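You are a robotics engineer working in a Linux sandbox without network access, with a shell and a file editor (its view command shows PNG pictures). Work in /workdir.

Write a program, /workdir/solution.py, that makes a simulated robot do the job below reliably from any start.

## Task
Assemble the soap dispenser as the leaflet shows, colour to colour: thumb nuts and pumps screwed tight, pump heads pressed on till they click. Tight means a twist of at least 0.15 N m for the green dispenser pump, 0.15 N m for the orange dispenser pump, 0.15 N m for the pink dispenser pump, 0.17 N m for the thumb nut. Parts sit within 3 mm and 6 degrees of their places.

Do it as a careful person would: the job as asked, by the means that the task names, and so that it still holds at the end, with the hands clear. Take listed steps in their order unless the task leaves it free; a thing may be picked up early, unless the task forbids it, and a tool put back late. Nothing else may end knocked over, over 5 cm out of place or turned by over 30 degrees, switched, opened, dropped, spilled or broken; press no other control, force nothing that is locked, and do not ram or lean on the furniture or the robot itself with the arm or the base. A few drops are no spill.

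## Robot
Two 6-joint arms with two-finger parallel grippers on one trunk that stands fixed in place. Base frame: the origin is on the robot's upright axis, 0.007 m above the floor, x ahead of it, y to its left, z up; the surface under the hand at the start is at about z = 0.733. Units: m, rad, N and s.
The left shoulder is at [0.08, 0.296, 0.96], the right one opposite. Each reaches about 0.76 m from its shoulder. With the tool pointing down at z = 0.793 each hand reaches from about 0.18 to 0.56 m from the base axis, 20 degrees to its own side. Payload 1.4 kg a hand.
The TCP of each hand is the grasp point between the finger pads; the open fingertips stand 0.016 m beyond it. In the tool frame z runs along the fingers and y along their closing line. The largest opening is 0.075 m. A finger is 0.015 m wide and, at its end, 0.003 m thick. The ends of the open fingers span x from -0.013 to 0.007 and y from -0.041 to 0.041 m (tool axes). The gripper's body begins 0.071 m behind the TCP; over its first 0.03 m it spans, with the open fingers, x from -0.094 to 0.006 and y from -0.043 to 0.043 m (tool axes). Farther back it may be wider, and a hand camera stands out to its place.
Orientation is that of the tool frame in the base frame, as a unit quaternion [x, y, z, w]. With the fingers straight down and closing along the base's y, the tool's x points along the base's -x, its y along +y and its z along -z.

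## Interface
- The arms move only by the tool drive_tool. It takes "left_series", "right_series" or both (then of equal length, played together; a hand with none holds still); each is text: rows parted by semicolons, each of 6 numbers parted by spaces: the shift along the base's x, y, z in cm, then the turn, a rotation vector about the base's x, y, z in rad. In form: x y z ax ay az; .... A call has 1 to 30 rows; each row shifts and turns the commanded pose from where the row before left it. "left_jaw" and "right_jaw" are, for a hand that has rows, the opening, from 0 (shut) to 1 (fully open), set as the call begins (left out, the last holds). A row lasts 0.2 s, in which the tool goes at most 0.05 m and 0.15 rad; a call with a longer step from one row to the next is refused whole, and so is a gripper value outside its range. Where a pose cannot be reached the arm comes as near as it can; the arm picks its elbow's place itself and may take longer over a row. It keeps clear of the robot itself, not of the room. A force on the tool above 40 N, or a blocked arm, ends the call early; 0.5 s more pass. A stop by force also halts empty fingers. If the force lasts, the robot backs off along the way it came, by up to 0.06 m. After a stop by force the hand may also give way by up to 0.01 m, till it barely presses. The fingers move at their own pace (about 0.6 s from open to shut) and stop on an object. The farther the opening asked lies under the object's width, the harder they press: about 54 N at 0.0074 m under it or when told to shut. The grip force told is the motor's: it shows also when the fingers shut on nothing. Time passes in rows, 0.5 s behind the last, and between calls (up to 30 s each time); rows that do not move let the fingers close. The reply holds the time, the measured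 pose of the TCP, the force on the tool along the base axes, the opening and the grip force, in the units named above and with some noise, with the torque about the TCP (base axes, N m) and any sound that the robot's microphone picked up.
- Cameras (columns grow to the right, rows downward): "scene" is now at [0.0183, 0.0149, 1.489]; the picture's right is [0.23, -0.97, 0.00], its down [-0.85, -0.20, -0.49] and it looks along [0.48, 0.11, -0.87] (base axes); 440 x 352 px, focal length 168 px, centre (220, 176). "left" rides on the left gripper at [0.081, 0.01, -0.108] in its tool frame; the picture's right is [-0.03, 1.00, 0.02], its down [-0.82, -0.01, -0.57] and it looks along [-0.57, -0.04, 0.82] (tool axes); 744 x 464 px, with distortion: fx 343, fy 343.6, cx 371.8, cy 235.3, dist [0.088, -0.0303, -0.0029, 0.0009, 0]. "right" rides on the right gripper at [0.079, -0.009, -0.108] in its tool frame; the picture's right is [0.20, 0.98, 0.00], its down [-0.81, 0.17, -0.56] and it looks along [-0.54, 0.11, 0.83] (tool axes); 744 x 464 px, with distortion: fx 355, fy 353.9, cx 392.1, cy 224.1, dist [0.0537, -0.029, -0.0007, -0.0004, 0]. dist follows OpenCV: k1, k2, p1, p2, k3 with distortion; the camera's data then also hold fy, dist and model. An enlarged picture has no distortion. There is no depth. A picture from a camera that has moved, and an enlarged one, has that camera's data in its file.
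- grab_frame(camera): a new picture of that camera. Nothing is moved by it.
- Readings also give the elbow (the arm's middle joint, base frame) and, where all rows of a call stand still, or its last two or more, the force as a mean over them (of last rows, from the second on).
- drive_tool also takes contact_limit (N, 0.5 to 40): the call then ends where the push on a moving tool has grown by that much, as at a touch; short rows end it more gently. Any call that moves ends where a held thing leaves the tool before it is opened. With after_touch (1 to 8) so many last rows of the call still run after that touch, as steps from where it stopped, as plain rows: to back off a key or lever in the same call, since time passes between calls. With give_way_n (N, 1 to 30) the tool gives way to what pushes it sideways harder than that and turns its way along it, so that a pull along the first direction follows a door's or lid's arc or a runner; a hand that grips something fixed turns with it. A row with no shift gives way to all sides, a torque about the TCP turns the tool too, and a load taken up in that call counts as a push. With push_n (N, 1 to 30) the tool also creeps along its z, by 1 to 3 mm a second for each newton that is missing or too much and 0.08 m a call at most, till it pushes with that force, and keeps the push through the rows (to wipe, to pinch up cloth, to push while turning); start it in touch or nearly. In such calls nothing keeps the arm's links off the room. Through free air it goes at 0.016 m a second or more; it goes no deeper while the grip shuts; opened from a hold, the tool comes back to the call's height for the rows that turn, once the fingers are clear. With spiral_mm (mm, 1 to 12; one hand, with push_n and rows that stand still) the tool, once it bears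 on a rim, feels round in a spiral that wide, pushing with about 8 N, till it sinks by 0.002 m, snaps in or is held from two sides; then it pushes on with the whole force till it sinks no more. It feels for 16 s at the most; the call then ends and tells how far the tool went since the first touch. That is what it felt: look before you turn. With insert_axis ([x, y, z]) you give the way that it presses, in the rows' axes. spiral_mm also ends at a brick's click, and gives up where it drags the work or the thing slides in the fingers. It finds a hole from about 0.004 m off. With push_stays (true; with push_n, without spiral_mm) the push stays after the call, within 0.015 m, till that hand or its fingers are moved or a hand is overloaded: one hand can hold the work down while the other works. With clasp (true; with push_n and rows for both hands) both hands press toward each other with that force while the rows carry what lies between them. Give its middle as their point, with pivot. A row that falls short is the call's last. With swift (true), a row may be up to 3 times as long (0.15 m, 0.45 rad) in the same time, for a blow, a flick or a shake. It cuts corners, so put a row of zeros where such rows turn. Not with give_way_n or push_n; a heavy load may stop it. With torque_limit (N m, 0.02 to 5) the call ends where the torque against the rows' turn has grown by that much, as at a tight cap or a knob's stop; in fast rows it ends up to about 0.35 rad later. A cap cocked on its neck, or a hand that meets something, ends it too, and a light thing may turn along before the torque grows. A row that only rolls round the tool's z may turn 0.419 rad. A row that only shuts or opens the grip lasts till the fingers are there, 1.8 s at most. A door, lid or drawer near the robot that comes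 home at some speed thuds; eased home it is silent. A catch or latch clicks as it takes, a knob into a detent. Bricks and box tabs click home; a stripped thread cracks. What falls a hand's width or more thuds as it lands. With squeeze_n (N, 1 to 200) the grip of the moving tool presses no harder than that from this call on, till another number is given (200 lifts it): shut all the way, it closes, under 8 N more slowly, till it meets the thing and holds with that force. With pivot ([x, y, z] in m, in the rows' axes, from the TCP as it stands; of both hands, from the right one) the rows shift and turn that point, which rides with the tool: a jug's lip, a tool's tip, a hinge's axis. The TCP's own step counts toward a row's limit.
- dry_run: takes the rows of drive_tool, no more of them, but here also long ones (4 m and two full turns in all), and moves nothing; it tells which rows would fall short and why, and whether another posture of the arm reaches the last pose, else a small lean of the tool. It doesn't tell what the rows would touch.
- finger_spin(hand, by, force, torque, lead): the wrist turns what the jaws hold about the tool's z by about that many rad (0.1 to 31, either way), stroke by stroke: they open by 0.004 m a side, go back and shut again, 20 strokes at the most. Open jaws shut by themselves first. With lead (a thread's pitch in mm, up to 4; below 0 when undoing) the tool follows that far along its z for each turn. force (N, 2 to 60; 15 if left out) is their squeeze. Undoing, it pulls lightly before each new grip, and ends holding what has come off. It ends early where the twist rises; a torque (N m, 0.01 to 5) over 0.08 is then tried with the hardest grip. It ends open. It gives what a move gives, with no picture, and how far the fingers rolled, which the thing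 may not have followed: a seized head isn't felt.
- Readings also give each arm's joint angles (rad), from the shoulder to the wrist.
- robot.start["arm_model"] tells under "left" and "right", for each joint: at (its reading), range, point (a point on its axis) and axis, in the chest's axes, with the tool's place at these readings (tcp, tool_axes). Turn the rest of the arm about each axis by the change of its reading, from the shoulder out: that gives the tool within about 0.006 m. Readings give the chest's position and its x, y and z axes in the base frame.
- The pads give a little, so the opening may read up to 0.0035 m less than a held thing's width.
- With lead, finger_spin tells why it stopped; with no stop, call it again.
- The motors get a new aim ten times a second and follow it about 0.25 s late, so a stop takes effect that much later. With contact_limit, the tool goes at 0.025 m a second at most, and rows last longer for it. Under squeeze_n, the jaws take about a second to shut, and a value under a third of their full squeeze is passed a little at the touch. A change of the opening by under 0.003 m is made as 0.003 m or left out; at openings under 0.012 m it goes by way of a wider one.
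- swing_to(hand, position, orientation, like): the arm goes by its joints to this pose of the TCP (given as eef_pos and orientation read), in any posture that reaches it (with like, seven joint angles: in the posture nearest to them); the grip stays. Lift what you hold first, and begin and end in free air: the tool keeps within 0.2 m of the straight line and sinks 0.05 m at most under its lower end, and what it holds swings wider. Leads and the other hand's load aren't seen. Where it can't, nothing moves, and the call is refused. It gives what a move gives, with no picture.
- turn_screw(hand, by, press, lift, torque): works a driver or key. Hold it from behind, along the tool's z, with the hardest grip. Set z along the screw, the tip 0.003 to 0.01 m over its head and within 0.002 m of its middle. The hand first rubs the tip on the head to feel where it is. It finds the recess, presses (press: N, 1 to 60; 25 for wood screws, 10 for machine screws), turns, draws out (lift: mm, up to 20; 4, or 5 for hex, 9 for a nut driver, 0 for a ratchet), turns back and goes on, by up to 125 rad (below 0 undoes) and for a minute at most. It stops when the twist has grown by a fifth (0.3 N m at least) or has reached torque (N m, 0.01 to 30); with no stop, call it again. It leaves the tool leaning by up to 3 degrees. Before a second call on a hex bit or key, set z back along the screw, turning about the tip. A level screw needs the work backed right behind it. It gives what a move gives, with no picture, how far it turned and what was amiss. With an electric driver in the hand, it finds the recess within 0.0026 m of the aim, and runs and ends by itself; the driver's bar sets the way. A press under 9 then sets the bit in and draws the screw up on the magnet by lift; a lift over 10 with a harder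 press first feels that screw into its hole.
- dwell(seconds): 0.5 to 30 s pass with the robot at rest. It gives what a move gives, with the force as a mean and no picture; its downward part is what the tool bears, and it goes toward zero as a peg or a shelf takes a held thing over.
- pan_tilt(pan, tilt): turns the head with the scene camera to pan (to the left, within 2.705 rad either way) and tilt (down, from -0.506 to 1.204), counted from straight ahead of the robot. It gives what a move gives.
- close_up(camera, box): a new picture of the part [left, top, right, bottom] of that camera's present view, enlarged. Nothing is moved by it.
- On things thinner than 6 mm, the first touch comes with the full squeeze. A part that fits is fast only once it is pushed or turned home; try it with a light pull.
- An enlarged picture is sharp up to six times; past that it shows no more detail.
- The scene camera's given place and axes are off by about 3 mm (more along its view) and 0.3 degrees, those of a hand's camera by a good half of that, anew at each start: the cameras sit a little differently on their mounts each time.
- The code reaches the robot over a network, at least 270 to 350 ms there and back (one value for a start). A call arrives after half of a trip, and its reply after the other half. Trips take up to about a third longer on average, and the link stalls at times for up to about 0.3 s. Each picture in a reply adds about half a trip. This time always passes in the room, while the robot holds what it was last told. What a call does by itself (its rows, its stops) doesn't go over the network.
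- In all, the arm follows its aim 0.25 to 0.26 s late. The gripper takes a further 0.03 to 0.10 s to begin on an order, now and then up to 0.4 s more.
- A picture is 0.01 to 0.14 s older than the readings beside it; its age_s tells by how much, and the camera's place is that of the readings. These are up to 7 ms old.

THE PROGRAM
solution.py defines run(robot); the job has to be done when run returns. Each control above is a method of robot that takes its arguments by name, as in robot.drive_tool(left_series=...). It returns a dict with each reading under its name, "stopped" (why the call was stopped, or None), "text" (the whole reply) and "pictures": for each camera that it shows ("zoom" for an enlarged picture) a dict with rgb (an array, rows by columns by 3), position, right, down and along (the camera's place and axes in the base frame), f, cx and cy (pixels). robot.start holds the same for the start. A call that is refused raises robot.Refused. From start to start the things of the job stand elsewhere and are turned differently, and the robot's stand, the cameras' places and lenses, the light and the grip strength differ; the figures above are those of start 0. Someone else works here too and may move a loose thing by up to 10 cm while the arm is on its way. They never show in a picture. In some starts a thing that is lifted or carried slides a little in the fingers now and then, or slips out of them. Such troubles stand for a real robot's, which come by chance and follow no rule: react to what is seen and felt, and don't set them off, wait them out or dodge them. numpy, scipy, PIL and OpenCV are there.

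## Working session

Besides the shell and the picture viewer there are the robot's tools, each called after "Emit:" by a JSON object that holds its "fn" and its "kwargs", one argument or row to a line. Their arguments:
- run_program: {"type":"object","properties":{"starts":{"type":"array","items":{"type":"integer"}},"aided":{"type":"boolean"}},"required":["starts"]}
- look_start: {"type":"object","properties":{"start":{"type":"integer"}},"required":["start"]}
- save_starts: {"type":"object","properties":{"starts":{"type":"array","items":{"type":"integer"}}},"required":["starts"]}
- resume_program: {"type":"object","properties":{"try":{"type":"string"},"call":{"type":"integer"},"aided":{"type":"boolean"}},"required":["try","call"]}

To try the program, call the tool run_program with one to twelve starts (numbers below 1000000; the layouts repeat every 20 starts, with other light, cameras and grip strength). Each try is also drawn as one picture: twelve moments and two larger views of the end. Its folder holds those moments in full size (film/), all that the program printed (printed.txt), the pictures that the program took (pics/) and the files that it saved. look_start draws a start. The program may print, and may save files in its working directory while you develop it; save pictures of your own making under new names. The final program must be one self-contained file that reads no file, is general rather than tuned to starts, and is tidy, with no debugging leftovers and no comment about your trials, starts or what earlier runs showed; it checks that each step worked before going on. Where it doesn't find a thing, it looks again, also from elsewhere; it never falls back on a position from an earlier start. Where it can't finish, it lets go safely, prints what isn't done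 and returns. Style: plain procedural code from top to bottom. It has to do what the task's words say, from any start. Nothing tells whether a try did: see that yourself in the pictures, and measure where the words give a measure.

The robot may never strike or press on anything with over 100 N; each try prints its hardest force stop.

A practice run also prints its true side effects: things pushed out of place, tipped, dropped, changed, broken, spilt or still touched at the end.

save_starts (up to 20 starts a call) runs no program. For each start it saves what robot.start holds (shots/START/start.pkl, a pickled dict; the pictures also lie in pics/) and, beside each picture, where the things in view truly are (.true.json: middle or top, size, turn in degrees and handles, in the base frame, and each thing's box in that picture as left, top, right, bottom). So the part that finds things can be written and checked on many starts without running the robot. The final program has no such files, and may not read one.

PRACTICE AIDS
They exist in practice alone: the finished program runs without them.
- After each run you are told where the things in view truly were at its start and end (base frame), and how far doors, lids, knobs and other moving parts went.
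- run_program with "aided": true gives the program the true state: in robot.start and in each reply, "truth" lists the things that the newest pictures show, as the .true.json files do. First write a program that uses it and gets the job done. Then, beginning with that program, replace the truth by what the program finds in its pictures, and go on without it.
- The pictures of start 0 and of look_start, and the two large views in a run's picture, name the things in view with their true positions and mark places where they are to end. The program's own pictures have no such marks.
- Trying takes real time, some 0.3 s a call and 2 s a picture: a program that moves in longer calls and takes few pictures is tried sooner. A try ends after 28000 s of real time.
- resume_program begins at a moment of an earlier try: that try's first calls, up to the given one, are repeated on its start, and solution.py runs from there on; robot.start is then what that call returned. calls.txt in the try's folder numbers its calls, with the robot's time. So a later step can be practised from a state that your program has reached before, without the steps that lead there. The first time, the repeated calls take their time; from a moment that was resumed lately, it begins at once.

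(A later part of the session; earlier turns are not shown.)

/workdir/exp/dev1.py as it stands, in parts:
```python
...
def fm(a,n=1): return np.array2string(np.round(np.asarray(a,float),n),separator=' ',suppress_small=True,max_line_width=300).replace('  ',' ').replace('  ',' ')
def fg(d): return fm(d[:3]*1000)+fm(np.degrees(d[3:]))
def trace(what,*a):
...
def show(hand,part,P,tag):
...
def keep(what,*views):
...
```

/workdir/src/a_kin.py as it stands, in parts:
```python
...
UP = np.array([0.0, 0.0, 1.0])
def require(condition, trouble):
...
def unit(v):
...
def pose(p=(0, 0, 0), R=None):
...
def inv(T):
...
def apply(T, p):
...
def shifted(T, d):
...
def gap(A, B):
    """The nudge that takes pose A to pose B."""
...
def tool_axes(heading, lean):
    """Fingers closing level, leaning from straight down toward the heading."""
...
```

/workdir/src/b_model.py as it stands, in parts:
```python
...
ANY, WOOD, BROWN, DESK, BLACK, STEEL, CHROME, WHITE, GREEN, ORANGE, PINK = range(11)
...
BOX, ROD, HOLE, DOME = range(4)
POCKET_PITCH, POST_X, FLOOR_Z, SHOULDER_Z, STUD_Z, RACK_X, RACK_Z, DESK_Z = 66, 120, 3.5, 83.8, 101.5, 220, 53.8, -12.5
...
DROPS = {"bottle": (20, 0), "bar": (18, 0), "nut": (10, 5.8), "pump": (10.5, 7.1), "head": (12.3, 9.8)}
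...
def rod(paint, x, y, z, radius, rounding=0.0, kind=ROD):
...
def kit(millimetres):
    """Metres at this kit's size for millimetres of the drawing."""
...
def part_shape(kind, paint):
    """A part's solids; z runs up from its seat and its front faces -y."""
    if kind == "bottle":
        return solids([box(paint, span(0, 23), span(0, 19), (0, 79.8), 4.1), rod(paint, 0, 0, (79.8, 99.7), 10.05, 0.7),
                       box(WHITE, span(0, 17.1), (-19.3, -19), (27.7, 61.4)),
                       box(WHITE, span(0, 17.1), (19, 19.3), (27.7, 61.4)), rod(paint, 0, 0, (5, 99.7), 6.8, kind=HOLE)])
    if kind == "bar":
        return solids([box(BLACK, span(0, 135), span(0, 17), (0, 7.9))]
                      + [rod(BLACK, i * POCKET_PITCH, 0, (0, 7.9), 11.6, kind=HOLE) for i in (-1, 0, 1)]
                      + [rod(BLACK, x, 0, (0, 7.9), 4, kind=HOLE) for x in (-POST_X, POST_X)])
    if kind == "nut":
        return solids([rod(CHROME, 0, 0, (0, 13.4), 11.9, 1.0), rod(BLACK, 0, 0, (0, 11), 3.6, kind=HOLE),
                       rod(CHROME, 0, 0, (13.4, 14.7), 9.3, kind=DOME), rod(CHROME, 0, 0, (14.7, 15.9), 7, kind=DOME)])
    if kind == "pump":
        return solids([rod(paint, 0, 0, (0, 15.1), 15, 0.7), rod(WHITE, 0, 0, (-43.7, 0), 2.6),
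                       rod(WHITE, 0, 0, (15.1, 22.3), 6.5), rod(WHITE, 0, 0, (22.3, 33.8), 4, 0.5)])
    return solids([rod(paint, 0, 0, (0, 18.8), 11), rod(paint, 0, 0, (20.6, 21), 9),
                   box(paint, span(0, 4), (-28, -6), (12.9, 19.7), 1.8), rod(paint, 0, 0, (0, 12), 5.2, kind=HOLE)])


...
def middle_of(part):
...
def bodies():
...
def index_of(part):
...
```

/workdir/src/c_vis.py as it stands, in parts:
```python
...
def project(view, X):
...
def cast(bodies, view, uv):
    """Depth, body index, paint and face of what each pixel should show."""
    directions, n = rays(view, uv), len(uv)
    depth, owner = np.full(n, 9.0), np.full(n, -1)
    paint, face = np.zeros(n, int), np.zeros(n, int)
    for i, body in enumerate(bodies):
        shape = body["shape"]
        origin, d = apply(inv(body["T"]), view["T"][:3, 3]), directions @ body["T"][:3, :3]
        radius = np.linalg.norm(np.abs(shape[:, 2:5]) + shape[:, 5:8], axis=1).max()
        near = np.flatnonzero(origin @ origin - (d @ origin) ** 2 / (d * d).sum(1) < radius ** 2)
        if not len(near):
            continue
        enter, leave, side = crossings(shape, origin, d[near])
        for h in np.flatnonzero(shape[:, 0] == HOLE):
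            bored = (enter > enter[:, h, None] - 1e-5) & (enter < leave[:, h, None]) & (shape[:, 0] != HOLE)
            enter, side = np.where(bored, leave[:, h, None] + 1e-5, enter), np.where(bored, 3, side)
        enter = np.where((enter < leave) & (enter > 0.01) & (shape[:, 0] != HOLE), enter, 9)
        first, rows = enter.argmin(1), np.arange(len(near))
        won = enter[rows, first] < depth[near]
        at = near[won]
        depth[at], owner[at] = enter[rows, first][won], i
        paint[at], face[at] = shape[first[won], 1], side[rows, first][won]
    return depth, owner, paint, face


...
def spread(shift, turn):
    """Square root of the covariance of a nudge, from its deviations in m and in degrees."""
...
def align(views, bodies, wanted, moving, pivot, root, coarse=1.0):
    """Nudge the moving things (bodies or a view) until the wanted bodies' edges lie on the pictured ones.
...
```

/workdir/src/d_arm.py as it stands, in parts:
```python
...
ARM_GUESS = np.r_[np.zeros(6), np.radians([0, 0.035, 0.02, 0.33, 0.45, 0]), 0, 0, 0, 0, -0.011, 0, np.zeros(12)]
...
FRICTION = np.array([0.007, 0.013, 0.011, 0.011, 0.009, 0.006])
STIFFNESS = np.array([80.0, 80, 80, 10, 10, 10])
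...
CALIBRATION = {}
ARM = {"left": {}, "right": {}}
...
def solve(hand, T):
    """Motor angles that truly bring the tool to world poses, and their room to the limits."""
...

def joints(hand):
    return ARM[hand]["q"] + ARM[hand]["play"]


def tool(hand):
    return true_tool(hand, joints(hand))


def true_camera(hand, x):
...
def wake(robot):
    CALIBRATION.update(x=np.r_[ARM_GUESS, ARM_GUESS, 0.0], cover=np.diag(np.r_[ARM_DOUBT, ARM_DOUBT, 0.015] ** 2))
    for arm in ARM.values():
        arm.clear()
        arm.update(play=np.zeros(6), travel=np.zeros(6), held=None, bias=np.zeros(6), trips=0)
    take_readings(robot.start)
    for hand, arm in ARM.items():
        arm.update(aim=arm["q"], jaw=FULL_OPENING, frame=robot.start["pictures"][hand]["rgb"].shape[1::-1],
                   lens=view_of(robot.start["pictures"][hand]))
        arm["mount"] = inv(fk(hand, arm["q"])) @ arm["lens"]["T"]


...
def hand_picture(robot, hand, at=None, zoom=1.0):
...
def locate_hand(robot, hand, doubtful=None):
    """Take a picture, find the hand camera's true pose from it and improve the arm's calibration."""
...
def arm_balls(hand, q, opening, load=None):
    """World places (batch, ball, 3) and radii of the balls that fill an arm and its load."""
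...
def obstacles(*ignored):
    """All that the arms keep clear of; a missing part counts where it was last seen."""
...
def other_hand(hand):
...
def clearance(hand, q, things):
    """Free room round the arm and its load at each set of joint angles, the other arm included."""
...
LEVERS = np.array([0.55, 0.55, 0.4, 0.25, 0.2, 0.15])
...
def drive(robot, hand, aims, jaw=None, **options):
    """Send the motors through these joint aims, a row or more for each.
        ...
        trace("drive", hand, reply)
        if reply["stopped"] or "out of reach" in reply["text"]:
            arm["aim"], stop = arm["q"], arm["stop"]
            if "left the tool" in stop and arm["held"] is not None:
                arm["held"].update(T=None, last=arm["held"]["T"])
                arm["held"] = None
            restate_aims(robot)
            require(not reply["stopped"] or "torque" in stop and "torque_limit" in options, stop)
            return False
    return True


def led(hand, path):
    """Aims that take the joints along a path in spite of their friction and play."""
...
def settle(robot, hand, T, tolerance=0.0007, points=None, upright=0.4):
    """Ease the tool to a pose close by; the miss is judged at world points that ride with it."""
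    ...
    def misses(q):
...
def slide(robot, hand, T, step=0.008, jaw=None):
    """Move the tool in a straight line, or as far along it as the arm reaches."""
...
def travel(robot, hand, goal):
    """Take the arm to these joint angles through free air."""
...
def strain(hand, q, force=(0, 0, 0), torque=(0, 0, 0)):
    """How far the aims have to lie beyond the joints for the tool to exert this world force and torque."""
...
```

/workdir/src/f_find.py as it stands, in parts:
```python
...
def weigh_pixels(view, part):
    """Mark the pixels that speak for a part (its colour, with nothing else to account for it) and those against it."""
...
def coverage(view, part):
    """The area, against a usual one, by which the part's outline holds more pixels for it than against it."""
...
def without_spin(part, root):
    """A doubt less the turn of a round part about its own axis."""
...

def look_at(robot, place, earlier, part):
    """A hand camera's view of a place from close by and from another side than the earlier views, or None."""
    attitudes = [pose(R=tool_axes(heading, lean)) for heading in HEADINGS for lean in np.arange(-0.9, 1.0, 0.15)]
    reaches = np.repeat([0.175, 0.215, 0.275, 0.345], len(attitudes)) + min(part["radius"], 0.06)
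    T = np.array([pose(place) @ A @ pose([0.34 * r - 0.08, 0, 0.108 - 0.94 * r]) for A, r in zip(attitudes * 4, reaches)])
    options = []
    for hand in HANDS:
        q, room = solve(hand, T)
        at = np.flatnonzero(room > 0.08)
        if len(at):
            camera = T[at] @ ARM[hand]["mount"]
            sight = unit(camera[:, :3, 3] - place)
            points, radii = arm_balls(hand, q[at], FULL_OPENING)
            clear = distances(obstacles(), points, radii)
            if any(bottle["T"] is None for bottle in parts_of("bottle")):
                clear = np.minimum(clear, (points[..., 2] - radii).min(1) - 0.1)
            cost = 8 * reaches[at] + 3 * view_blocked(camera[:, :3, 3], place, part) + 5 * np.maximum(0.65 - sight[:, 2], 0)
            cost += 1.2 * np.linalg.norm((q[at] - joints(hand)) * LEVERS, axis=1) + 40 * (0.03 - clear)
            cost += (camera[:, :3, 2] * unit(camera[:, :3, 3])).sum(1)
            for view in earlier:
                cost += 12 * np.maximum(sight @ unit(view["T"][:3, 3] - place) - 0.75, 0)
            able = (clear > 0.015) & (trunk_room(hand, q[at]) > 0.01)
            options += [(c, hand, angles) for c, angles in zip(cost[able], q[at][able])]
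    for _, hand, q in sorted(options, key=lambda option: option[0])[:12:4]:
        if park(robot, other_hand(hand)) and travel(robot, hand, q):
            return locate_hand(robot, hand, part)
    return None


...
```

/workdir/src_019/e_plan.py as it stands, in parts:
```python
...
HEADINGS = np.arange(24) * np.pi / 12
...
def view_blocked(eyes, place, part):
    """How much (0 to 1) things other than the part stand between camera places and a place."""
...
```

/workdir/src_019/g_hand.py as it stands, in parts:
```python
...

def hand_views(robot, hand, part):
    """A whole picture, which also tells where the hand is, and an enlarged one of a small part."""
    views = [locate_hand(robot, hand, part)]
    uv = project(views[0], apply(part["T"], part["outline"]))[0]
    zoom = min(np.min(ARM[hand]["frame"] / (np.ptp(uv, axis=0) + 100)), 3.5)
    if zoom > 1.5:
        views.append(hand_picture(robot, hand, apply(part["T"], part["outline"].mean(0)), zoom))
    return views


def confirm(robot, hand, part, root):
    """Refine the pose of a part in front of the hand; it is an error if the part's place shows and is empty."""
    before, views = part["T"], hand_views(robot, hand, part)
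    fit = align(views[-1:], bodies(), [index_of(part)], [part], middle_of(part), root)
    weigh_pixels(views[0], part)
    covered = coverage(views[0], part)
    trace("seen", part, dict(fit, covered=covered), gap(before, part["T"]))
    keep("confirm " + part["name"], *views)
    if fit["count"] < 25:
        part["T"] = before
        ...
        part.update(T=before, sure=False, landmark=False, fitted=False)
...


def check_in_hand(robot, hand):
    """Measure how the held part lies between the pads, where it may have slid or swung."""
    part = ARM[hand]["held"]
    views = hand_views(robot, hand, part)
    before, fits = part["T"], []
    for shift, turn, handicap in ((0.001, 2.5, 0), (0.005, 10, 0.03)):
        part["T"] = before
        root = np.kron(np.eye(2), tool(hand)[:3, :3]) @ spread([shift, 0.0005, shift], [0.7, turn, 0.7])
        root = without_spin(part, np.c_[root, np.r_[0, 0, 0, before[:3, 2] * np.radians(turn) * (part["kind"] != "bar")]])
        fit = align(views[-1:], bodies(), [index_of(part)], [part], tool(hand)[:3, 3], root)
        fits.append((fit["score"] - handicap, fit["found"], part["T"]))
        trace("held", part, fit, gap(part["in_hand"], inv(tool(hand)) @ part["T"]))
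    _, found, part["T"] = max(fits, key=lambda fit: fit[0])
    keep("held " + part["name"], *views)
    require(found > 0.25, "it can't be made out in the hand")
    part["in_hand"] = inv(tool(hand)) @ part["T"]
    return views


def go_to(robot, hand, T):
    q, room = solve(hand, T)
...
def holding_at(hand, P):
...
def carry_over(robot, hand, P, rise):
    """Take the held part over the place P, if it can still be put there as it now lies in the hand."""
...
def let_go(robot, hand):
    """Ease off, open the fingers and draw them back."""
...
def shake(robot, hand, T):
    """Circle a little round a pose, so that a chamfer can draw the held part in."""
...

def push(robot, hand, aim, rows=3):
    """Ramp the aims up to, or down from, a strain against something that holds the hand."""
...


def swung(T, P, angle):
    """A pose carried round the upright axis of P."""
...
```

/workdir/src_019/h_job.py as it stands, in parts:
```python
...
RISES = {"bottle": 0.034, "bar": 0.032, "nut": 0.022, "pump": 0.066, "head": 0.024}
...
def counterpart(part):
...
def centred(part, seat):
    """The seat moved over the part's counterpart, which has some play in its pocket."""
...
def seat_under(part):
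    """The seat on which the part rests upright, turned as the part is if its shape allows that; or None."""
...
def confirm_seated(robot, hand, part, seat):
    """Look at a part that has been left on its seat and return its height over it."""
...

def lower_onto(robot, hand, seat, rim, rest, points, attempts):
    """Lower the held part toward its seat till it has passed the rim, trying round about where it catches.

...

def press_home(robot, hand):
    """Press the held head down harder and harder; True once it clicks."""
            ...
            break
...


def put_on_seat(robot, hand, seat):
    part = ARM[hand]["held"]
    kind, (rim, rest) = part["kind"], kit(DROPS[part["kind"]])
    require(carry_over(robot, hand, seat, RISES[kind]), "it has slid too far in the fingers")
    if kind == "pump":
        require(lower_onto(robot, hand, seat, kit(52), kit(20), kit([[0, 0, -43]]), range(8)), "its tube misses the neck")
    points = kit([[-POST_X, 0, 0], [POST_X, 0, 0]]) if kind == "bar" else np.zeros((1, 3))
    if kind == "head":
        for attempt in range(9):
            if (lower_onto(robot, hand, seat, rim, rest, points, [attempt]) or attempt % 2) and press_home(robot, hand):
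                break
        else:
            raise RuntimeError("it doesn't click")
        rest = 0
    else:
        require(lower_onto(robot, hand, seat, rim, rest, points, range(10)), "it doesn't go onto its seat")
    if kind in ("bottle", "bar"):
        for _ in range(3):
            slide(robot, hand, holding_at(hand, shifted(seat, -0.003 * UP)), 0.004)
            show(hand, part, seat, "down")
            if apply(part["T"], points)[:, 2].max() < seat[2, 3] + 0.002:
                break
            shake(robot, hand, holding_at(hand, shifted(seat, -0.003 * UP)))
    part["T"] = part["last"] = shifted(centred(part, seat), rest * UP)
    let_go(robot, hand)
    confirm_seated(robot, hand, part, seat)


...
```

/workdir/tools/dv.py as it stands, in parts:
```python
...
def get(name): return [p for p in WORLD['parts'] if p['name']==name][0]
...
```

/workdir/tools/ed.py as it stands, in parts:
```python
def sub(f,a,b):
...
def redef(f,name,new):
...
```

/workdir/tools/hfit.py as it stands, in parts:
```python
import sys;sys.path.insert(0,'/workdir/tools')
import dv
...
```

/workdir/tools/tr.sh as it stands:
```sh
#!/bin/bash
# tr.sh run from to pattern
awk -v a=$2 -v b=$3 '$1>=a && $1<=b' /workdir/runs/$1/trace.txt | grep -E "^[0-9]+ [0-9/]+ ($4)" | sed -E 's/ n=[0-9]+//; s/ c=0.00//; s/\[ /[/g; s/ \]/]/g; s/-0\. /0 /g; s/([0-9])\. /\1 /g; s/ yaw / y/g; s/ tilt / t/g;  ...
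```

View /tmp/a.png

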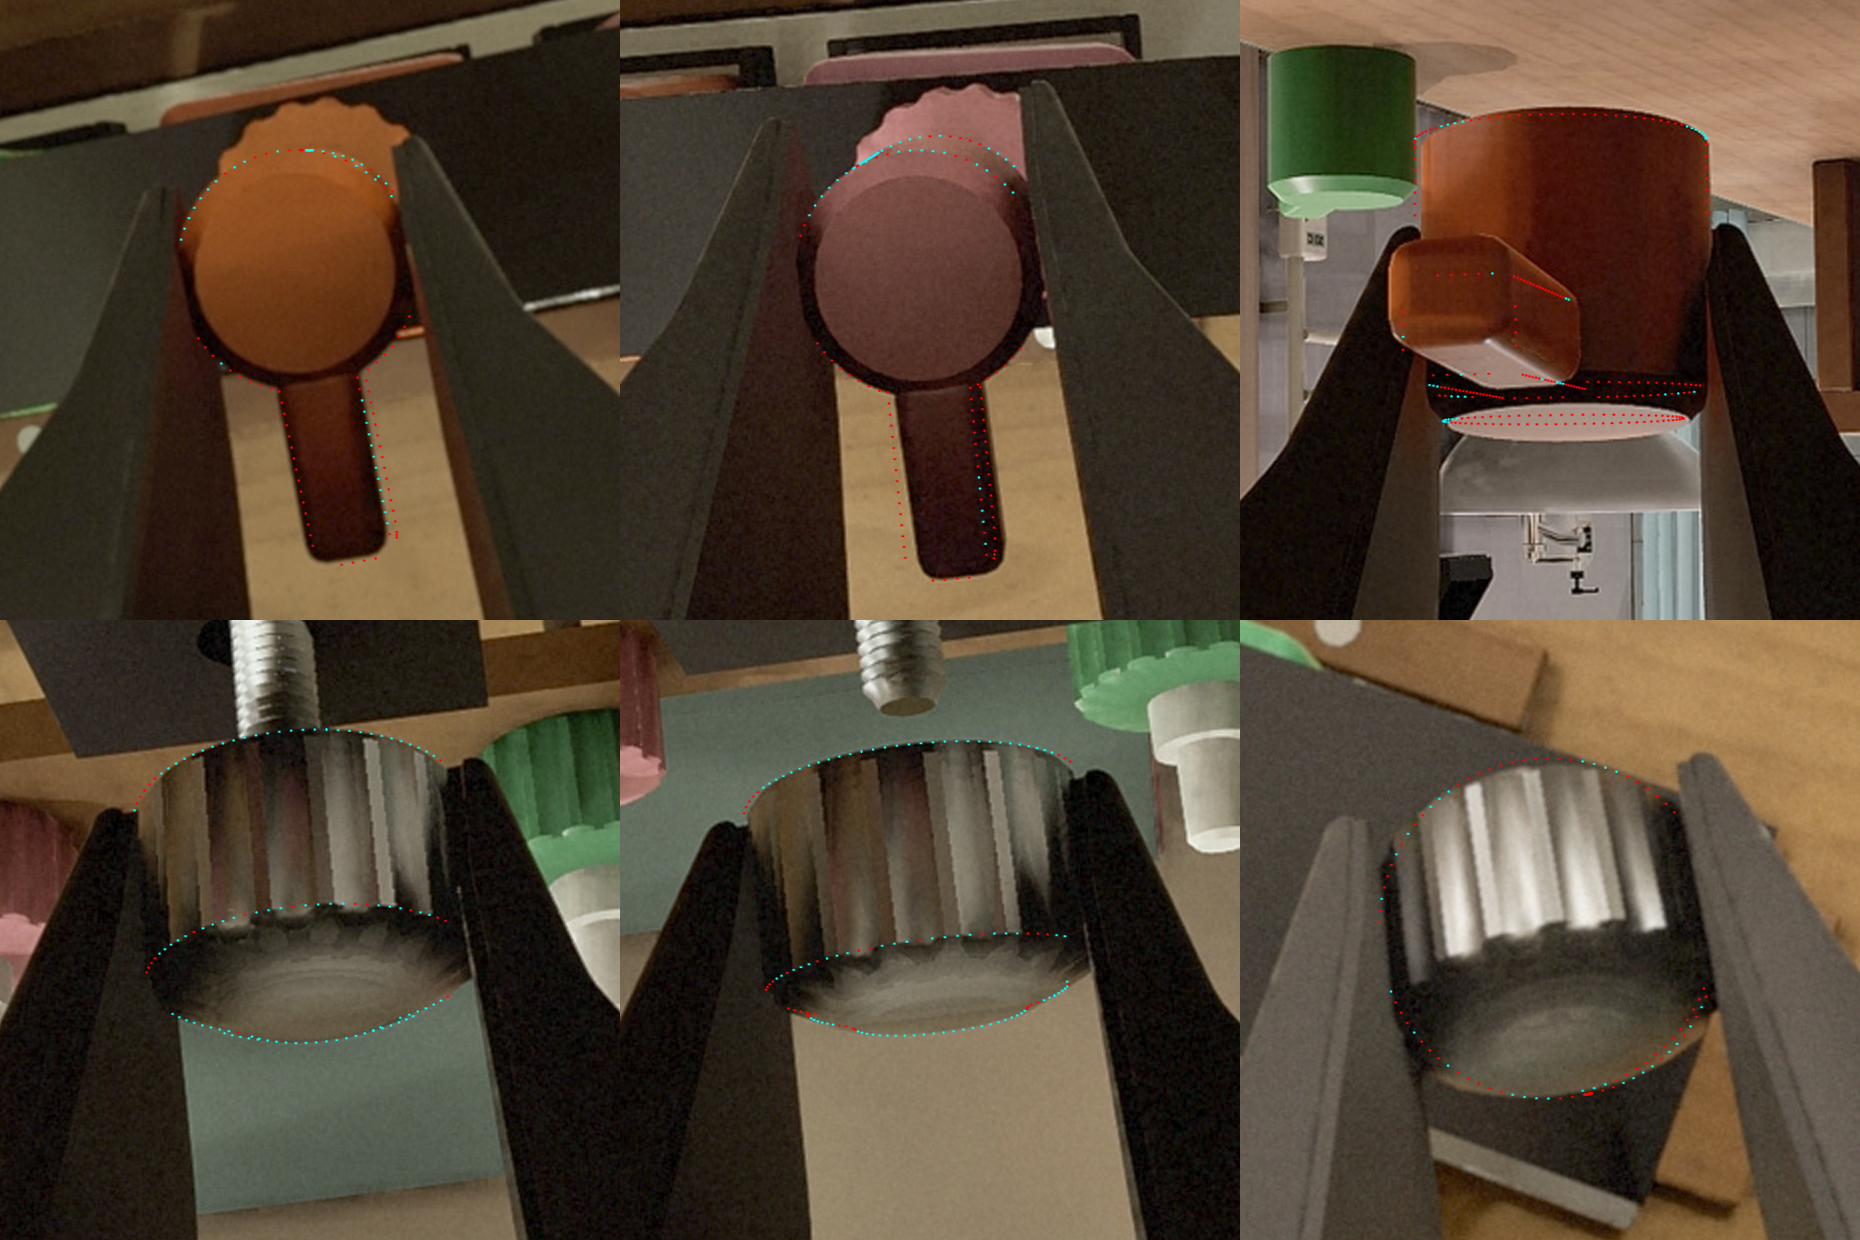

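```bash
cd /workdir; cat > /tmp/e.py <<'E'
import sys;sys.path.insert(0,'/workdir/tools')
from ed import *
sub('c_vis.py','''        paint[at], face[at] = shape[first[won], 1], side[rows, first][won]
''','''        met, side = shape[first[won]], side[rows, first][won]
        paint[at], face[at] = met[:, 1], np.where(side == 2, 100.5 + 1000 * (met[:, 4] + met[:, 7]), side)
''')
sub('b_model.py','rod(CHROME, 0, 0, (0, 13.4), 11.9, 1.0)','rod(CHROME, 0, 0, (0, 13.6), 11.9, 0.9)')
sub('b_model.py','(13.4, 14.7), 9.3, kind=DOME), rod(CHROME, 0, 0, (14.7, 15.9), 7, kind=DOME)','(13.6, 14.9), 9.3, kind=DOME), rod(CHROME, 0, 0, (14.9, 16.2), 7, kind=DOME)')
redef('d_arm.py','joints','''
def joints(hand):
    """The motors' angles, with the gears' play and what the links yield when the hand bears on something."""
    arm = ARM[hand]
    ahead = arm.get("aim", arm["q"]) - arm["q"] - arm["bias"]
    return arm["q"] + arm["play"] - ARM_GUESS[6:12] * STIFFNESS * (ahead - np.clip(ahead, -1.5 * FRICTION, 1.5 * FRICTION))
''')
sub('d_arm.py','held=None, bias','held=None, watched=None, bias')
sub('d_arm.py','''        return False
    for q in route:''','''        return False
    arm["watched"] = None
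    for q in route:''')
sub('f_find.py','''def look_at(robot, place, earlier, part):
    """A hand camera's view of a place from close by and from another side than the earlier views, or None."""
    attitudes = [pose(R=tool_axes(heading, lean)) for heading in HEADINGS for lean in np.arange(-0.9, 1.0, 0.15)]
    reaches = np.repeat([0.175, 0.215, 0.275, 0.345], len(attitudes)) + min(part["radius"], 0.06)
    T = np.array([pose(place) @ A @ pose([0.34 * r - 0.08, 0, 0.108 - 0.94 * r]) for A, r in zip(attitudes * 4, reaches)])
''','''def viewing_poses(place, reaches):
    """Tool poses from which a hand camera sees a place just beyond its fingertips, and how far off each is."""
    attitudes = [pose(place, tool_axes(heading, lean)) for heading in HEADINGS for lean in np.arange(-0.9, 1.0, 0.15)]
    return (np.array([A @ pose([0.34 * r - 0.08, 0, 0.108 - 0.94 * r]) for r in reaches for A in attitudes]),
            np.repeat(reaches, len(attitudes)))


def watch(robot, hand):
    """Bring the free hand's camera round to see a held part from the side, for one camera tells its distance poorly."""
    part, helper = ARM[hand]["held"], other_hand(hand)
    place = middle_of(part) - 0.012 * UP
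    T, reaches = viewing_poses(place, [0.24, 0.3, 0.37, 0.45])
    q, room = solve(helper, T)
    q, reaches, eyes = q[room > 0.08], reaches[room > 0.08], (T[room > 0.08] @ ARM[helper]["mount"])[:, :3, 3]
    clear = clearance(helper, q, obstacles())
    sight, own = unit(eyes - place), unit(true_camera(hand, CALIBRATION["x"])[:3, 3] - middle_of(part))
    balls, radii = arm_balls(hand, joints(hand)[None], ARM[hand]["opening"])
    offsets = balls - apply(part["T"], part["outline"][::len(part["outline"]) // 24])[:, None]
    along = np.maximum(offsets @ sight.T, 0)
    shaded = ((offsets ** 2).sum(2)[..., None] - along ** 2 < radii[:, None] ** 2).any(1).mean(0)
    cost = 5 * shaded + 3 * view_blocked(eyes, place, part) + 4 * (sight @ own) ** 2 + 3 * np.maximum(0.3 - sight[:, 2], 0)
    cost += 4 * reaches + 0.6 * np.linalg.norm((q - joints(helper)) * LEVERS, axis=1) + 40 * (0.03 - clear)
    for i in np.argsort(cost + 99 * (clear < 0.018))[:9:3]:
        if clear[i] >= 0.018 and travel(robot, helper, q[i]) and locate_hand(robot, helper, part)["located"]:
            trace("watch", helper, cost[i], shaded[i], sight[i] @ own, sight[i, 2], reaches[i], clear[i])
            ARM[helper]["watched"] = part
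            return


def look_at(robot, place, earlier, part):
    """A hand camera's view of a place from close by and from another side than the earlier views, or None."""
    T, reaches = viewing_poses(place, np.array([0.175, 0.215, 0.275, 0.345]) + min(part["radius"], 0.06))
''')
redef('g_hand.py','hand_views','''
def hand_views(robot, hand, part):
    """A whole picture, which also tells where the hand is, and the closest ones of a part that both hands can take."""
    whole, close = locate_hand(robot, hand, part), []
    for h, margin, most in [(hand, 100, 3.5)] + [(other_hand(hand), 45, 6)] * (ARM[other_hand(hand)]["watched"] is part):
        uv = project(dict(ARM[h]["lens"], T=true_camera(h, CALIBRATION["x"])), apply(part["T"], part["outline"]))[0]
        zoom = min(np.min(ARM[h]["frame"] / (np.ptp(uv, axis=0) + margin)), most)
        middle = apply(part["T"], (part["outline"].min(0) + part["outline"].max(0)) / 2)
        close.append(whole if zoom < 1.5 and h == hand else hand_picture(robot, h, middle, max(zoom, 1)))
    return whole, close
''')
sub('g_hand.py','''    before, views = part["T"], hand_views(robot, hand, part)
    fit = align(views[-1:], bodies(), [index_of(part)], [part], middle_of(part), root)
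    weigh_pixels(views[0], part)
    covered = coverage(views[0], part)
''','''    before, (whole, close) = part["T"], hand_views(robot, hand, part)
    fit = align(close, bodies(), [index_of(part)], [part], middle_of(part), root)
    weigh_pixels(whole, part)
    covered = coverage(whole, part)
''')
sub('g_hand.py','keep("confirm " + part["name"], *views)','keep("confirm " + part["name"], *([whole] + close)[-2:])')
redef('g_hand.py','check_in_hand','''
def check_in_hand(robot, hand):
    """Measure how the held part lies between the pads, where it may have slid or swung."""
    part = ARM[hand]["held"]
    whole, close = hand_views(robot, hand, part)
    before, sight, fits = part["T"], np.r_[unit(middle_of(part) - whole["T"][:3, 3]), 0, 0, 0], []
    for shift, turn, depth, handicap in ((0.001, 2.5, 0.002 * (len(close) - 1), 0), (0.005, 10, 0.005, 0.03)):
        part["T"] = before
        root = np.kron(np.eye(2), tool(hand)[:3, :3]) @ spread([shift, 0.0005, shift], [0.7, turn, 0.7])
        root = np.c_[root - np.outer(sight, sight @ root), depth * sight,
                     np.r_[0, 0, 0, before[:3, 2] * np.radians(turn) * (part["kind"] != "bar")]]
        fit = align(close, bodies(), [index_of(part)], [part], tool(hand)[:3, 3], without_spin(part, root))
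        fits.append((fit["score"] - handicap, fit["found"], part["T"]))
        trace("held", part, fit, gap(part["in_hand"], inv(tool(hand)) @ part["T"]))
    _, found, part["T"] = max(fits, key=lambda fit: fit[0])
    keep("held " + part["name"], *([whole] + close)[-2:])
    require(found > 0.25, "it can't be made out in the hand")
    part["in_hand"] = inv(tool(hand)) @ part["T"]
    return close
''')
sub('g_hand.py','''def push(robot''','''def peck(robot, hand, T):
    """Lift the tool a little, bring it down to a pose with each joint coming from its usual side, and bear on lightly."""
    here, q, above = solve(hand, np.array([shifted(tool(hand), (T[2, 3] + 0.004 - tool(hand)[2, 3]) * UP), T,
                                           shifted(T, 0.006 * UP)]))[0]
    back = np.where(np.abs(above - q) * LEVERS > 0.0015, above - q, 0.0015 / LEVERS)
    aims = led(hand, [here] + [q + share * back for share in (1, 1, 0.6, 0.3, 0)])
    drive(robot, hand, aims + [aims[-1] + strain(hand, q, -force * UP) for force in (1.5, 3.5, 6, 6, 2.5)])


def push(robot''')
redef('h_job.py','lower_onto','''
def check_pair(robot, hand, seat):
    """Measure the held part and the counterpart under it; returns the seat as it then stands."""
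    part = ARM[hand]["held"]
    views, below = check_in_hand(robot, hand), counterpart(part)
    if below is not None:
        before = below["T"]
        below["T"] = shifted(below["T"], (seat - below["T"])[:3, 3] * [0.5, 0.5, 0])
        fit = align(views, bodies(), [index_of(below)], [below], middle_of(below), spread(0.0007, 0)[:, :2])
        trace("below", below, fit, gap(before, below["T"]))
    return centred(part, seat)


def round_about(attempt, step):
    """Level offsets that cover a widening patch."""
    return step * np.sqrt(attempt) * np.array([np.cos(2.4 * attempt), np.sin(2.4 * attempt), 0])


def lower_into(robot, hand, seat, rim, points):
    """Lower the held part till its points have passed a rim that high over its seat, trying round about where it catches."""
    part = ARM[hand]["held"]
    for attempt in range(10):
        slide(robot, hand, holding_at(hand, shifted(centred(part, seat), (rim + 0.007) * UP)), 0.004)
        P, aside = check_pair(robot, hand, seat), round_about(attempt, 0.0009)
        above, inside = (shifted(P, aside + (rim + height) * UP) for height in (0.005, -0.012))
        settle(robot, hand, holding_at(hand, above), points=apply(above, points), upright=0.2)
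        for shaken in (False, True):
            if shaken:
                shake(robot, hand, holding_at(hand, shifted(inside, -0.003 * UP)))
            else:
                slide(robot, hand, holding_at(hand, inside), 0.003)
            show(hand, part, P, "lower %d" % attempt)
            off = apply(part["T"], points) - apply(P, points)
            if off[:, 2].max() < rim - 0.005 and np.linalg.norm(off[:, :2], axis=1).max() < 0.0045:
                return True
    return False


def engage(robot, hand, seat):
    """Peck with the held part till it drops over the rim of its counterpart, leading each peck by the earlier misses."""
    part, lead = ARM[hand]["held"], np.zeros(3)
    rim, rest = kit(DROPS[part["kind"]])
    slide(robot, hand, holding_at(hand, shifted(centred(part, seat), (rim + 0.005) * UP)), 0.004)
    P = check_pair(robot, hand, seat)
    for attempt in range(9):
        target = shifted(P, round_about(max(attempt - 1, 0), 0.0007) + rim * UP)
        for _ in range(4):
            peck(robot, hand, holding_at(hand, shifted(target, lead)))
            off = gap(target, part["T"])[:3]
            show(hand, part, P, "peck %d %s" % (attempt, fm(lead[:2] * 1000)))
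            if off[2] < (rest - rim) / 2:
                break
            lead = np.clip(lead - off * [0.5, 0.5, 0], -0.004, 0.004)
        P = check_pair(robot, hand, seat)
        off = gap(P, part["T"])
        trace("engaged?", fg(off))
        if off[2] < (rim + rest) / 2 and np.hypot(*off[:2]) < 0.0025:
            return True
    return False
''')
redef('h_job.py','press_home','''
def press_home(robot, hand, seat, most):
    """Press the held head down harder and harder, unless it starts to slip aside; True once it has clicked."""
    part, q = ARM[hand]["held"], joints(hand)
    start = part["T"]
    for force in range(6, most + 1, 3):
        push(robot, hand, q + strain(hand, q, -force * UP), 2)
        show(hand, part, seat, "press %d" % force)
        clicked = "snap" in ARM[hand]["said"] or "click" in ARM[hand]["said"]
        if clicked or np.hypot(*gap(start, part["T"])[:2]) > 0.004 or np.linalg.norm(ARM[hand]["wrench"][:3]) > 32:
            break
    push(robot, hand, joints(hand), 5)
    if not clicked:
        check_in_hand(robot, hand)
    return clicked or seat_under(part) is not None and part["T"][2, 3] < seat[2, 3] + 0.003
''')
redef('h_job.py','put_on_seat','''
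def put_on_seat(robot, hand, seat):
    part = ARM[hand]["held"]
    kind, (rim, rest) = part["kind"], kit(DROPS[part["kind"]])
    require(carry_over(robot, hand, seat, RISES[kind]), "it has slid too far in the fingers")
    if kind in ("bottle", "bar"):
        points = kit([[-POST_X, 0, 0], [POST_X, 0, 0]]) if kind == "bar" else np.zeros((1, 3))
        require(lower_into(robot, hand, seat, rim, points), "it doesn't go into its seat")
        for _ in range(3):
            slide(robot, hand, holding_at(hand, shifted(seat, -0.003 * UP)), 0.004)
            show(hand, part, seat, "down")
            if apply(part["T"], points)[:, 2].max() < seat[2, 3] + 0.002:
                break
            shake(robot, hand, holding_at(hand, shifted(seat, -0.003 * UP)))
    else:
        watch(robot, hand)
        require(kind != "pump" or lower_into(robot, hand, seat, kit(52), kit([[0, 0, -43]])), "its tube misses the neck")
        require(engage(robot, hand, seat), "it doesn't go onto its seat")
    if kind == "head":
        require(press_home(robot, hand, seat, 27) or engage(robot, hand, seat) and press_home(robot, hand, seat, 36),
                "it doesn't click")
        rest = 0
    part["T"] = part["last"] = shifted(centred(part, seat), rest * UP)
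    let_go(robot, hand)
    confirm_seated(robot, hand, part, seat)
''')
E
python3 /tmp/e.py; cd tools; OMP_NUM_THREADS=1 timeout 400 python3 hfit.py | grep -E "median|head"; cd ..; sed -n '1,/^def view_blocked/p' src/e_plan.py
```

```text
nut median [-1.2 -0.5 -0.3] mad [1.35 1.95 2.1 ]
pump median [ 0.4 -0.8 -0.5] mad [0.9  1.35 0.9 ]
101  903 orange head el  6 anchor  -0.2  0.3 t-5.0 |  -0.3  0.6 t-0.1 n179 f0.80 |  -0.5  0.6 t-0.6 n270 f0.81
101  934 orange head el 27 anchor   1.9  0.8 t-0.4 |   1.2  0.8 t-0.9 n200 f0.71 |   1.2  0.8 t-0.9 n250 f0.71
101 1000 pink head   el 28 anchor   1.0  0.6 t 0.1 |   0.7  0.5 t 0.3 n159 f0.89 |   0.7  0.5 t 0.4 n234 f0.88
101 1042 green head  el 27 anchor   0.4  0.4 t-0.4 |   0.3  0.6 t-0.7 n160 f0.80 |   0.3  0.7 t-0.8 n233 f0.76
102  884 green head  el 44 anchor  -1.3  0.9 t-0.2 |  -0.6  0.9 t-0.5 n161 f0.76 |  -0.7  0.9 t-0.5 n226 f0.77
102  926 orange head el 25 anchor   0.1  1.7 t 0.4 |  -0.3  1.3 t-0.2 n162 f0.81 |  -0.3  1.3 t-0.2 n233 f0.71
102  962 pink head   el 26 anchor  -0.3  1.1 t-0.1 |  -0.3  1.0 t-0.5 n167 f0.81 |  -0.3  1.0 t-0.5 n239 f0.72
105   58 pink head   el 31 anchor  -0.8  0.5 t 0.4 |  -4.5  0.6 t 0.6 n131 f0.50 |  -4.1  0.7 t 0.8 n183 f0.51
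105 1726 orange head el 73 anchor  -0.2  0.8 t 0.6 |  -0.1  1.3 t 0.2 n168 f0.65 |  -0.1  1.3 t 0.2 n237 f0.68
105 1769 green head  el 64 anchor   0.2  0.5 t 0.4 |   0.1  0.5 t 0.2 n129 f0.69 |  -0.1  0.5 t 0.2 n216 f0.62
105 1842 pink head   el 81 anchor   0.3  0.8 t 0.2 |   0.7  1.4 t 0.3 n179 f0.56 |   0.7  1.4 t 0.3 n230 f0.59
114 1513 pink head   el 55 anchor  -1.3  0.2 t 0.2 |  -0.3  0.5 t 0.4 n161 f0.47 |   0.4  0.4 t 0.4 n225 f0.46
114 1554 pink head   el 28 anchor  -0.5  0.8 t 0.0 |  -0.8  0.7 t-0.6 n160 f0.69 |  -0.8  0.8 t-0.5 n240 f0.72
114 1633 orange head el 85 anchor  -0.9  0.5 t 0.3 |  -0.4  0.3 t 0.4 n171 f0.39 |  -0.6  0.4 t 0.4 n220 f0.48
head median [-0.2 -0.1 -0.1] mad [0.75 0.45 0.6 ]


# ---------------------------------------------------------------- choosing grasps

HEADINGS = np.arange(24) * np.pi / 12
ALL_ROUND, LENGTHWISE, CROSSWISE = slice(None), slice(0, None, 12), slice(6, None, 12)
# Where a part can be gripped: width, x, lowest and highest z (mm), the headings that fit, and a handicap.
GRIP_ZONES = {"bottle": [(20.1, 0, 82, 99, ALL_ROUND, 0), (38.6, 0, 52, 74, LENGTHWISE, 0.6), (46, 0, 52, 74, CROSSWISE, 0.6),
                         (38.6, 0, 16, 38, LENGTHWISE, 0.9), (46, 0, 16, 38, CROSSWISE, 0.9)],
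              "bar": [(34, x, -0.5, 8.4, LENGTHWISE, abs(x) / 50) for x in (-101, -36, -31, 31, 36, 101)],
              "nut": [(23.8, 0, 0.5, 13, ALL_ROUND, 0)],
              "pump": [(30, 0, 0.5, 14.5, ALL_ROUND, 0), (8, 0, 23, 33, ALL_ROUND, 2.5)],
              "head": [(22, 0, 0.5, 18.5, ALL_ROUND, 0), (22, 0, 0.5, 10, ALL_ROUND, 0.2)]}
TILT_THAT_RIGHTS_ITSELF = {"nut": 0.55, "head": 0.36}
JAW_ROOM, LIFT, REGRASP = 0.016, 0.035, 2.5
GRASPS = {}


def blade_depth(points):
    """How far points in the tool frame lie inside a finger's outline, seen along the closing line."""
    x, z = points[..., 0], points[..., 2]
    return np.minimum(np.minimum(0.0065 - x, 0.016 - z), 0.74 * (x + 0.004) + 0.67 * (0.016 - z))


def grasp_poses(x, z, heading, slant, lean, across, along):
    """Tool poses in a part's frame that have the place (x, 0, z) at (across, 0, along) between the pads; lengths in mm."""
    x, z, heading, slant, lean, across, along = np.broadcast_arrays(x, z, heading, slant, lean, across, along)
    G = np.tile(np.eye(4), (len(x), 1, 1))
    G[:, :3, :3] = Rotation.from_euler("ZXY", np.c_[heading, slant, np.pi - lean]).as_matrix()
    G[:, :3, 3] = kit(np.c_[x, 0 * x, z]) - (G[:, :3, 0] * across[:, None] + G[:, :3, 2] * along[:, None]) / 1000
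    return G


def grasp_fit(part, zone, G):
    """The length (mm) over which the pads touch the zone, and the gap between the hand and the rest of the part."""
    width, x, low, high = zone[:4]
    line, points = ((p - G[:, None, :3, 3]) @ G[:, :3, :3] for p in (kit(np.linspace([x, 0, low], [x, 0, high], 20)), part["outline"]))
    snag = np.where(np.abs(points[..., 1]) > kit(width / 2 + 0.5), blade_depth(points), -1).max(1)
    return np.clip(blade_depth(line) / 0.004, 0, 1).mean(1) * (high - low), np.minimum(-snag, points[..., 2].min(1) + 0.047)


def grasp_table(part):
    """Tool poses in the part's frame by (style, heading), with each one's cost and each style's width."""
    if part["kind"] not in GRASPS:
        poses, costs, widths = [], [], []
        for zone in GRIP_ZONES[part["kind"]]:
            width, x, low, high, headings, handicap = zone
            for lean, across, along in itertools.product(np.radians(range(-180, 180, 10)), (-7, -3, 1, 5), (1, 5, 8, 11)):
                G = grasp_poses(x, (low + high) / 2, HEADINGS, 0, lean, across, along)
                touch, gap_left = grasp_fit(part, zone, G[headings])
                if touch[0] > 4 and gap_left.max() > 0.0015:
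                    cost = np.full(24, np.inf)
                    cost[headings] = np.where(gap_left > 0.0015, 2 * np.maximum(1 - gap_left / 0.004, 0), np.inf)
                    poses.append(G)
                    costs.append(cost + handicap + (6 / touch[0]) ** 2)
                    widths.append(kit(width))
        GRASPS[part["kind"]] = np.array(poses), np.array(costs, np.float32), np.array(widths)
    return GRASPS[part["kind"]]


def hovering(T):
    return shifted(T @ pose([0, 0, -0.032]), 0.02 * UP)


def reach_costs(hand, T, opening, lift, things):
    """How awkward it is to bring the open hand to each pose and lift it from there; infinite where it can't be done."""
    room, clear = np.full(len(T), 0.3), np.full(len(T), 0.005)
    at = np.flatnonzero((T[:, 2, 2] < -0.15) & (np.abs(T[:, 2, 1]) < 0.4))
    for poses, jaw, leeway in ((T, opening, 0), (shifted(T, lift * UP), opening - JAW_ROOM, 0.02), (hovering(T), opening, 0.02)):
        q, more = solve(hand, poses[at])
        room[at] = np.minimum(room[at], more + leeway)
        q, at = q[room[at] > 0.02], at[room[at] > 0.02]
        points, radii = arm_balls(hand, q, jaw)
        gaps = distances(things, points, radii + 0.002 * (radii > 0.0069), 0.005)
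        clear[at] = np.min([clear[at], gaps, trunk_room(hand, q)], 0)
        at = at[clear[at] > 0.0008]
    cost = np.full(len(T), np.inf, np.float32)
    cost[at] = (2 * (1 - room / 0.3) ** 2 + 2.5 * (1 - clear / 0.005) ** 2 + 0.6 * (1 + T[:, 2, 2]) + 6 * T[:, 2, 1] ** 2)[at]
    return cost


def view_blocked(eyes, place, part):
```

```bash
cd /workdir; tools/tr.sh 019_start118 630 690 'do|TROUBLE|put|over|recog|SAID|stretch' 190 | head -24; echo; tools/tr.sh 019_start109 25 147 'do|TROUBLE|seen|settle|SAID|stretch|early' 200 | head -40; echo;  tools/tr.sh 019_start111 100 260 'do bar|TROUBLE|recognised bar|SAID|stretch' 200 | head -12
```

```text
630 recognised nut (10) 1.24 0.69 [246.2 -160.5 8.5] y-0 t0.0 | 0.87 0.42 [246.9 -162.6 6.1] y-0 t180.0 TRUE [247.9 -158.8 7.8] y-165 t0
630 recognised nut (1) 1.23 0.70 [246.3 -160.4 8.4] y0 t0.3 TRUE [247.9 -158.8 7.8] y-165 t0
630 do nut right True lean 50 [109.3 0 92.] y-105 t0.0
634 TROUBLE nut it isn't where it was expected
643 recognised green pump (3) 1.26 0.91 [174.3 -126.1 13.6] y-90 t90.0 | 0.67 0.43 [174.4 -129.8 13.6] y-105 t90.0 TRUE [176.6 -124.3 13.7] y-90 t90
643 recognised orange pump (8) 1.67 0.93 [228.5 -34.3 13.7] y119 t90.0 | 1.65 0.83 [201.1 -49.5 44.5] y-0 t0.0 TRUE [200.9 -48.7 45.1] y0 t0
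643 recognised pink pump (15) 1.83 0.86 [201.1 23.2 44.5] y-0 t0.0 | 1.10 0.87 [229.1 41.7 13.7] y124 t90.0 TRUE [200.3 23.9 45.1] y0 t0
643 recognised green head (11) 1.42 0.62 [-317.4 -10.9 -1.8] y80 t180.0 | 1.32 0.56 [-317.2 -12.9 -1.8] y-78 t0.0 TRUE [-316.2 -13 -2.] y80 t180
643 recognised orange head (11) 1.87 0.70 [-94.4 -207.4 -3.2] y-15 t90.0 | 1.21 0.34 [-94.9 -206.7 -1.4] y42 t106.2 TRUE [-91.9 -206.9 -3.9] y-19 t89
643 recognised pink head (31) 2.49 0.80 [60.6 -159.5 9.5] y75 t0.0 | 1.97 0.59 [59.6 -158.2 9.5] y-90 t180.0 TRUE [62.8 -158.5 9.8] y75 t0
643 recognised nut (0) 
651 recognised green pump (3) 1.26 0.91 [174.4 -126.1 13.6] y-90 t90.0 | 0.62 0.50 [174.4 -130.8 13.6] y-107 t90.0 TRUE [176.6 -124.3 13.7] y-90 t90
651 recognised orange pump (8) 1.69 0.93 [228.5 -34.3 13.7] y119 t90.0 | 1.65 0.81 [201.1 -49.5 44.5] y-0 t0.0 TRUE [200.9 -48.7 45.1] y0 t0
651 recognised pink pump (15) 1.83 0.86 [201.1 23.2 44.5] y-0 t0.0 | 1.13 0.83 [229.2 41.9 13.7] y124 t90.0 TRUE [200.3 23.9 45.1] y0 t0
651 recognised green head (11) 1.38 0.58 [-317.5 -11.6 -1.8] y87 t180.0 | 1.35 0.56 [-317.2 -12.9 -1.8] y-78 t0.0 TRUE [-316.2 -13 -2.] y80 t180
651 recognised orange head (11) 1.87 0.73 [-94.4 -207.4 -3.2] y-15 t90.0 | 1.23 0.33 [-95.7 -209.3 -1.8] y93 t180.0 TRUE [-91.9 -206.9 -3.9] y-19 t89
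651 recognised pink head (31) 2.48 0.80 [60.5 -159.5 9.5] y75 t0.0 | 1.98 0.61 [59.5 -158.1 9.5] y-90 t180.0 TRUE [62.8 -158.5 9.8] y75 t0
651 recognised nut (0) 
653 recognised nut (7) 0.42 0.57 [223.8 -85.1 10.7] y93 t90.0 | 0.33 0.71 [219.4 -82.4 6.1] y0 t180.0 TRUE [220.5 -77.7 7.8] y-170 t0
658 recognised nut (12) 0.71 0.69 [219.9 -79.7 8.6] y0 t0.0 | 0.67 0.59 [226.9 -83.2 10.8] y105 t90.0 TRUE [220.5 -77.7 7.8] y-170 t0
658 recognised nut (1) 0.91 0.79 [219.9 -79.8 9.3] y0 t3.8 TRUE [220.5 -77.7 7.8] y-170 t0
658 stretch right -1.26 [-21.94 -0.02 0.]
658 TROUBLE nut no hand gets at it
667 recognised green pump (3) 1.25 0.92 [174.4 -126.1 13.6] y-90 t90.0 | 0.61 0.48 [174.2 -130.7 13.6] y-107 t90.0 TRUE [176.6 -124.3 13.7] y-90 t90

32 early green head 0.27 0.35
32 early nut 1.41 1.41
32 early orange head 0.25 0.25
32 early pink head 0.27 0.27
48 early nut inf inf
48 early nut inf inf
48 stretch left 0.91 [10.99 9.76 0.]
48 do nut left False lean 47.67 [-214.6 16.7 9.1] y60 t0.0
53 seen nut f=0.58 s=0.18 c=0.09 [0.2 0.3 0.1][0 0 -0.] at [172.5 46.2 9.3] y-0 t0.0 TRUE [171.6 45.5 7.9] y18 t0
56 seen nut f=0.57 s=0.13 c=0.08 [-0.7 -0.1 -0.2][0 0 -0.] at [171.8 46.1 9.1] y-0 t0.0 TRUE [171.6 45.5 7.9] y18 t0
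65 settle left 7 36.89
65 TROUBLE nut the hand doesn't get round it
77 early nut inf inf
82 early nut inf inf
82 stretch left 0.74 [11.78 10.9 -0.]
82 do nut left False lean 47.84 [-214.6 16.7 9.1] y60 t0.0
88 seen nut f=0.56 s=0.15 c=0.06 [0.1 0.5 0.1][0 0 -0.] at [172.2 46.1 9.3] y-0 t0.0 TRUE [171.6 45.5 7.9] y18 t0
91 seen nut f=0.53 s=0.15 c=0.06 [-0.6 -0.5 -0.3][0 0 -0.] at [171.6 45.6 9.] y-0 t0.0 TRUE [171.6 45.5 7.9] y18 t0
100 settle left 7 32.81
100 TROUBLE nut the hand doesn't get round it
112 early nut inf inf
117 early nut inf inf
117 stretch left 0.71 [11.96 11.29 -0.]
117 do nut left False lean 47.74 [-214.6 16.7 9.1] y60 t0.0
123 seen nut f=0.53 s=0.16 c=0.05 [0.3 0.4 0.1][0 0 -0.] at [172 45.9 9.4] y-0 t0.0 TRUE [171.6 45.5 7.9] y18 t0
126 seen nut f=0.57 s=0.15 c=0.05 [-0.9 -0.4 -0.2][0 0 0.] at [171.1 45.5 9.2] y-0 t0.0 TRUE [171.6 45.5 7.9] y18 t0
135 settle left 7 35.02
135 TROUBLE nut the hand doesn't get round it
147 do orange bottle left True lean 40 [0 0 52.3] y180 t0.0

121 do bar left True lean 20 [0 0 89.4] y180 t0.0
134 SAID stopped in row 6 (left hand): the held thing left the tool; the commanded pose is now the measured one
136 TROUBLE bar stopped in row 6 (left hand): the held thing left the tool; the commanded pose is now the measured one
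147 recognised bar (4) 1.27 0.66 [-4 -45.7 4.1] y-3 t0.0 | 0.54 0.36 [-11.8 -58.6 17.3] y-3 t90.0 TRUE [-6.2 -46.8 8.] y177 t8
147 stretch left -2.3 [-11.29 0 -0.]
147 TROUBLE bar no hand gets at it
153 recognised bar (5) 1.27 0.66 [-4 -45.7 4.1] y-3 t0.0 | 0.54 0.36 [-11.8 -58.6 17.3] y-3 t90.0 TRUE [-6.2 -46.8 8.] y177 t8
153 stretch left -2.31 [-11.33 0 -0.]
153 TROUBLE bar no hand gets at it
159 recognised bar (5) 1.27 0.68 [-4 -45.7 4.] y-3 t0.0 | 0.55 0.35 [-11.8 -58.6 17.3] y177 t90.0 TRUE [-6.2 -46.8 8.] y177 t8
159 stretch left -2.29 [-11.4 0 -0.]
159 TROUBLE bar no hand gets at it
```

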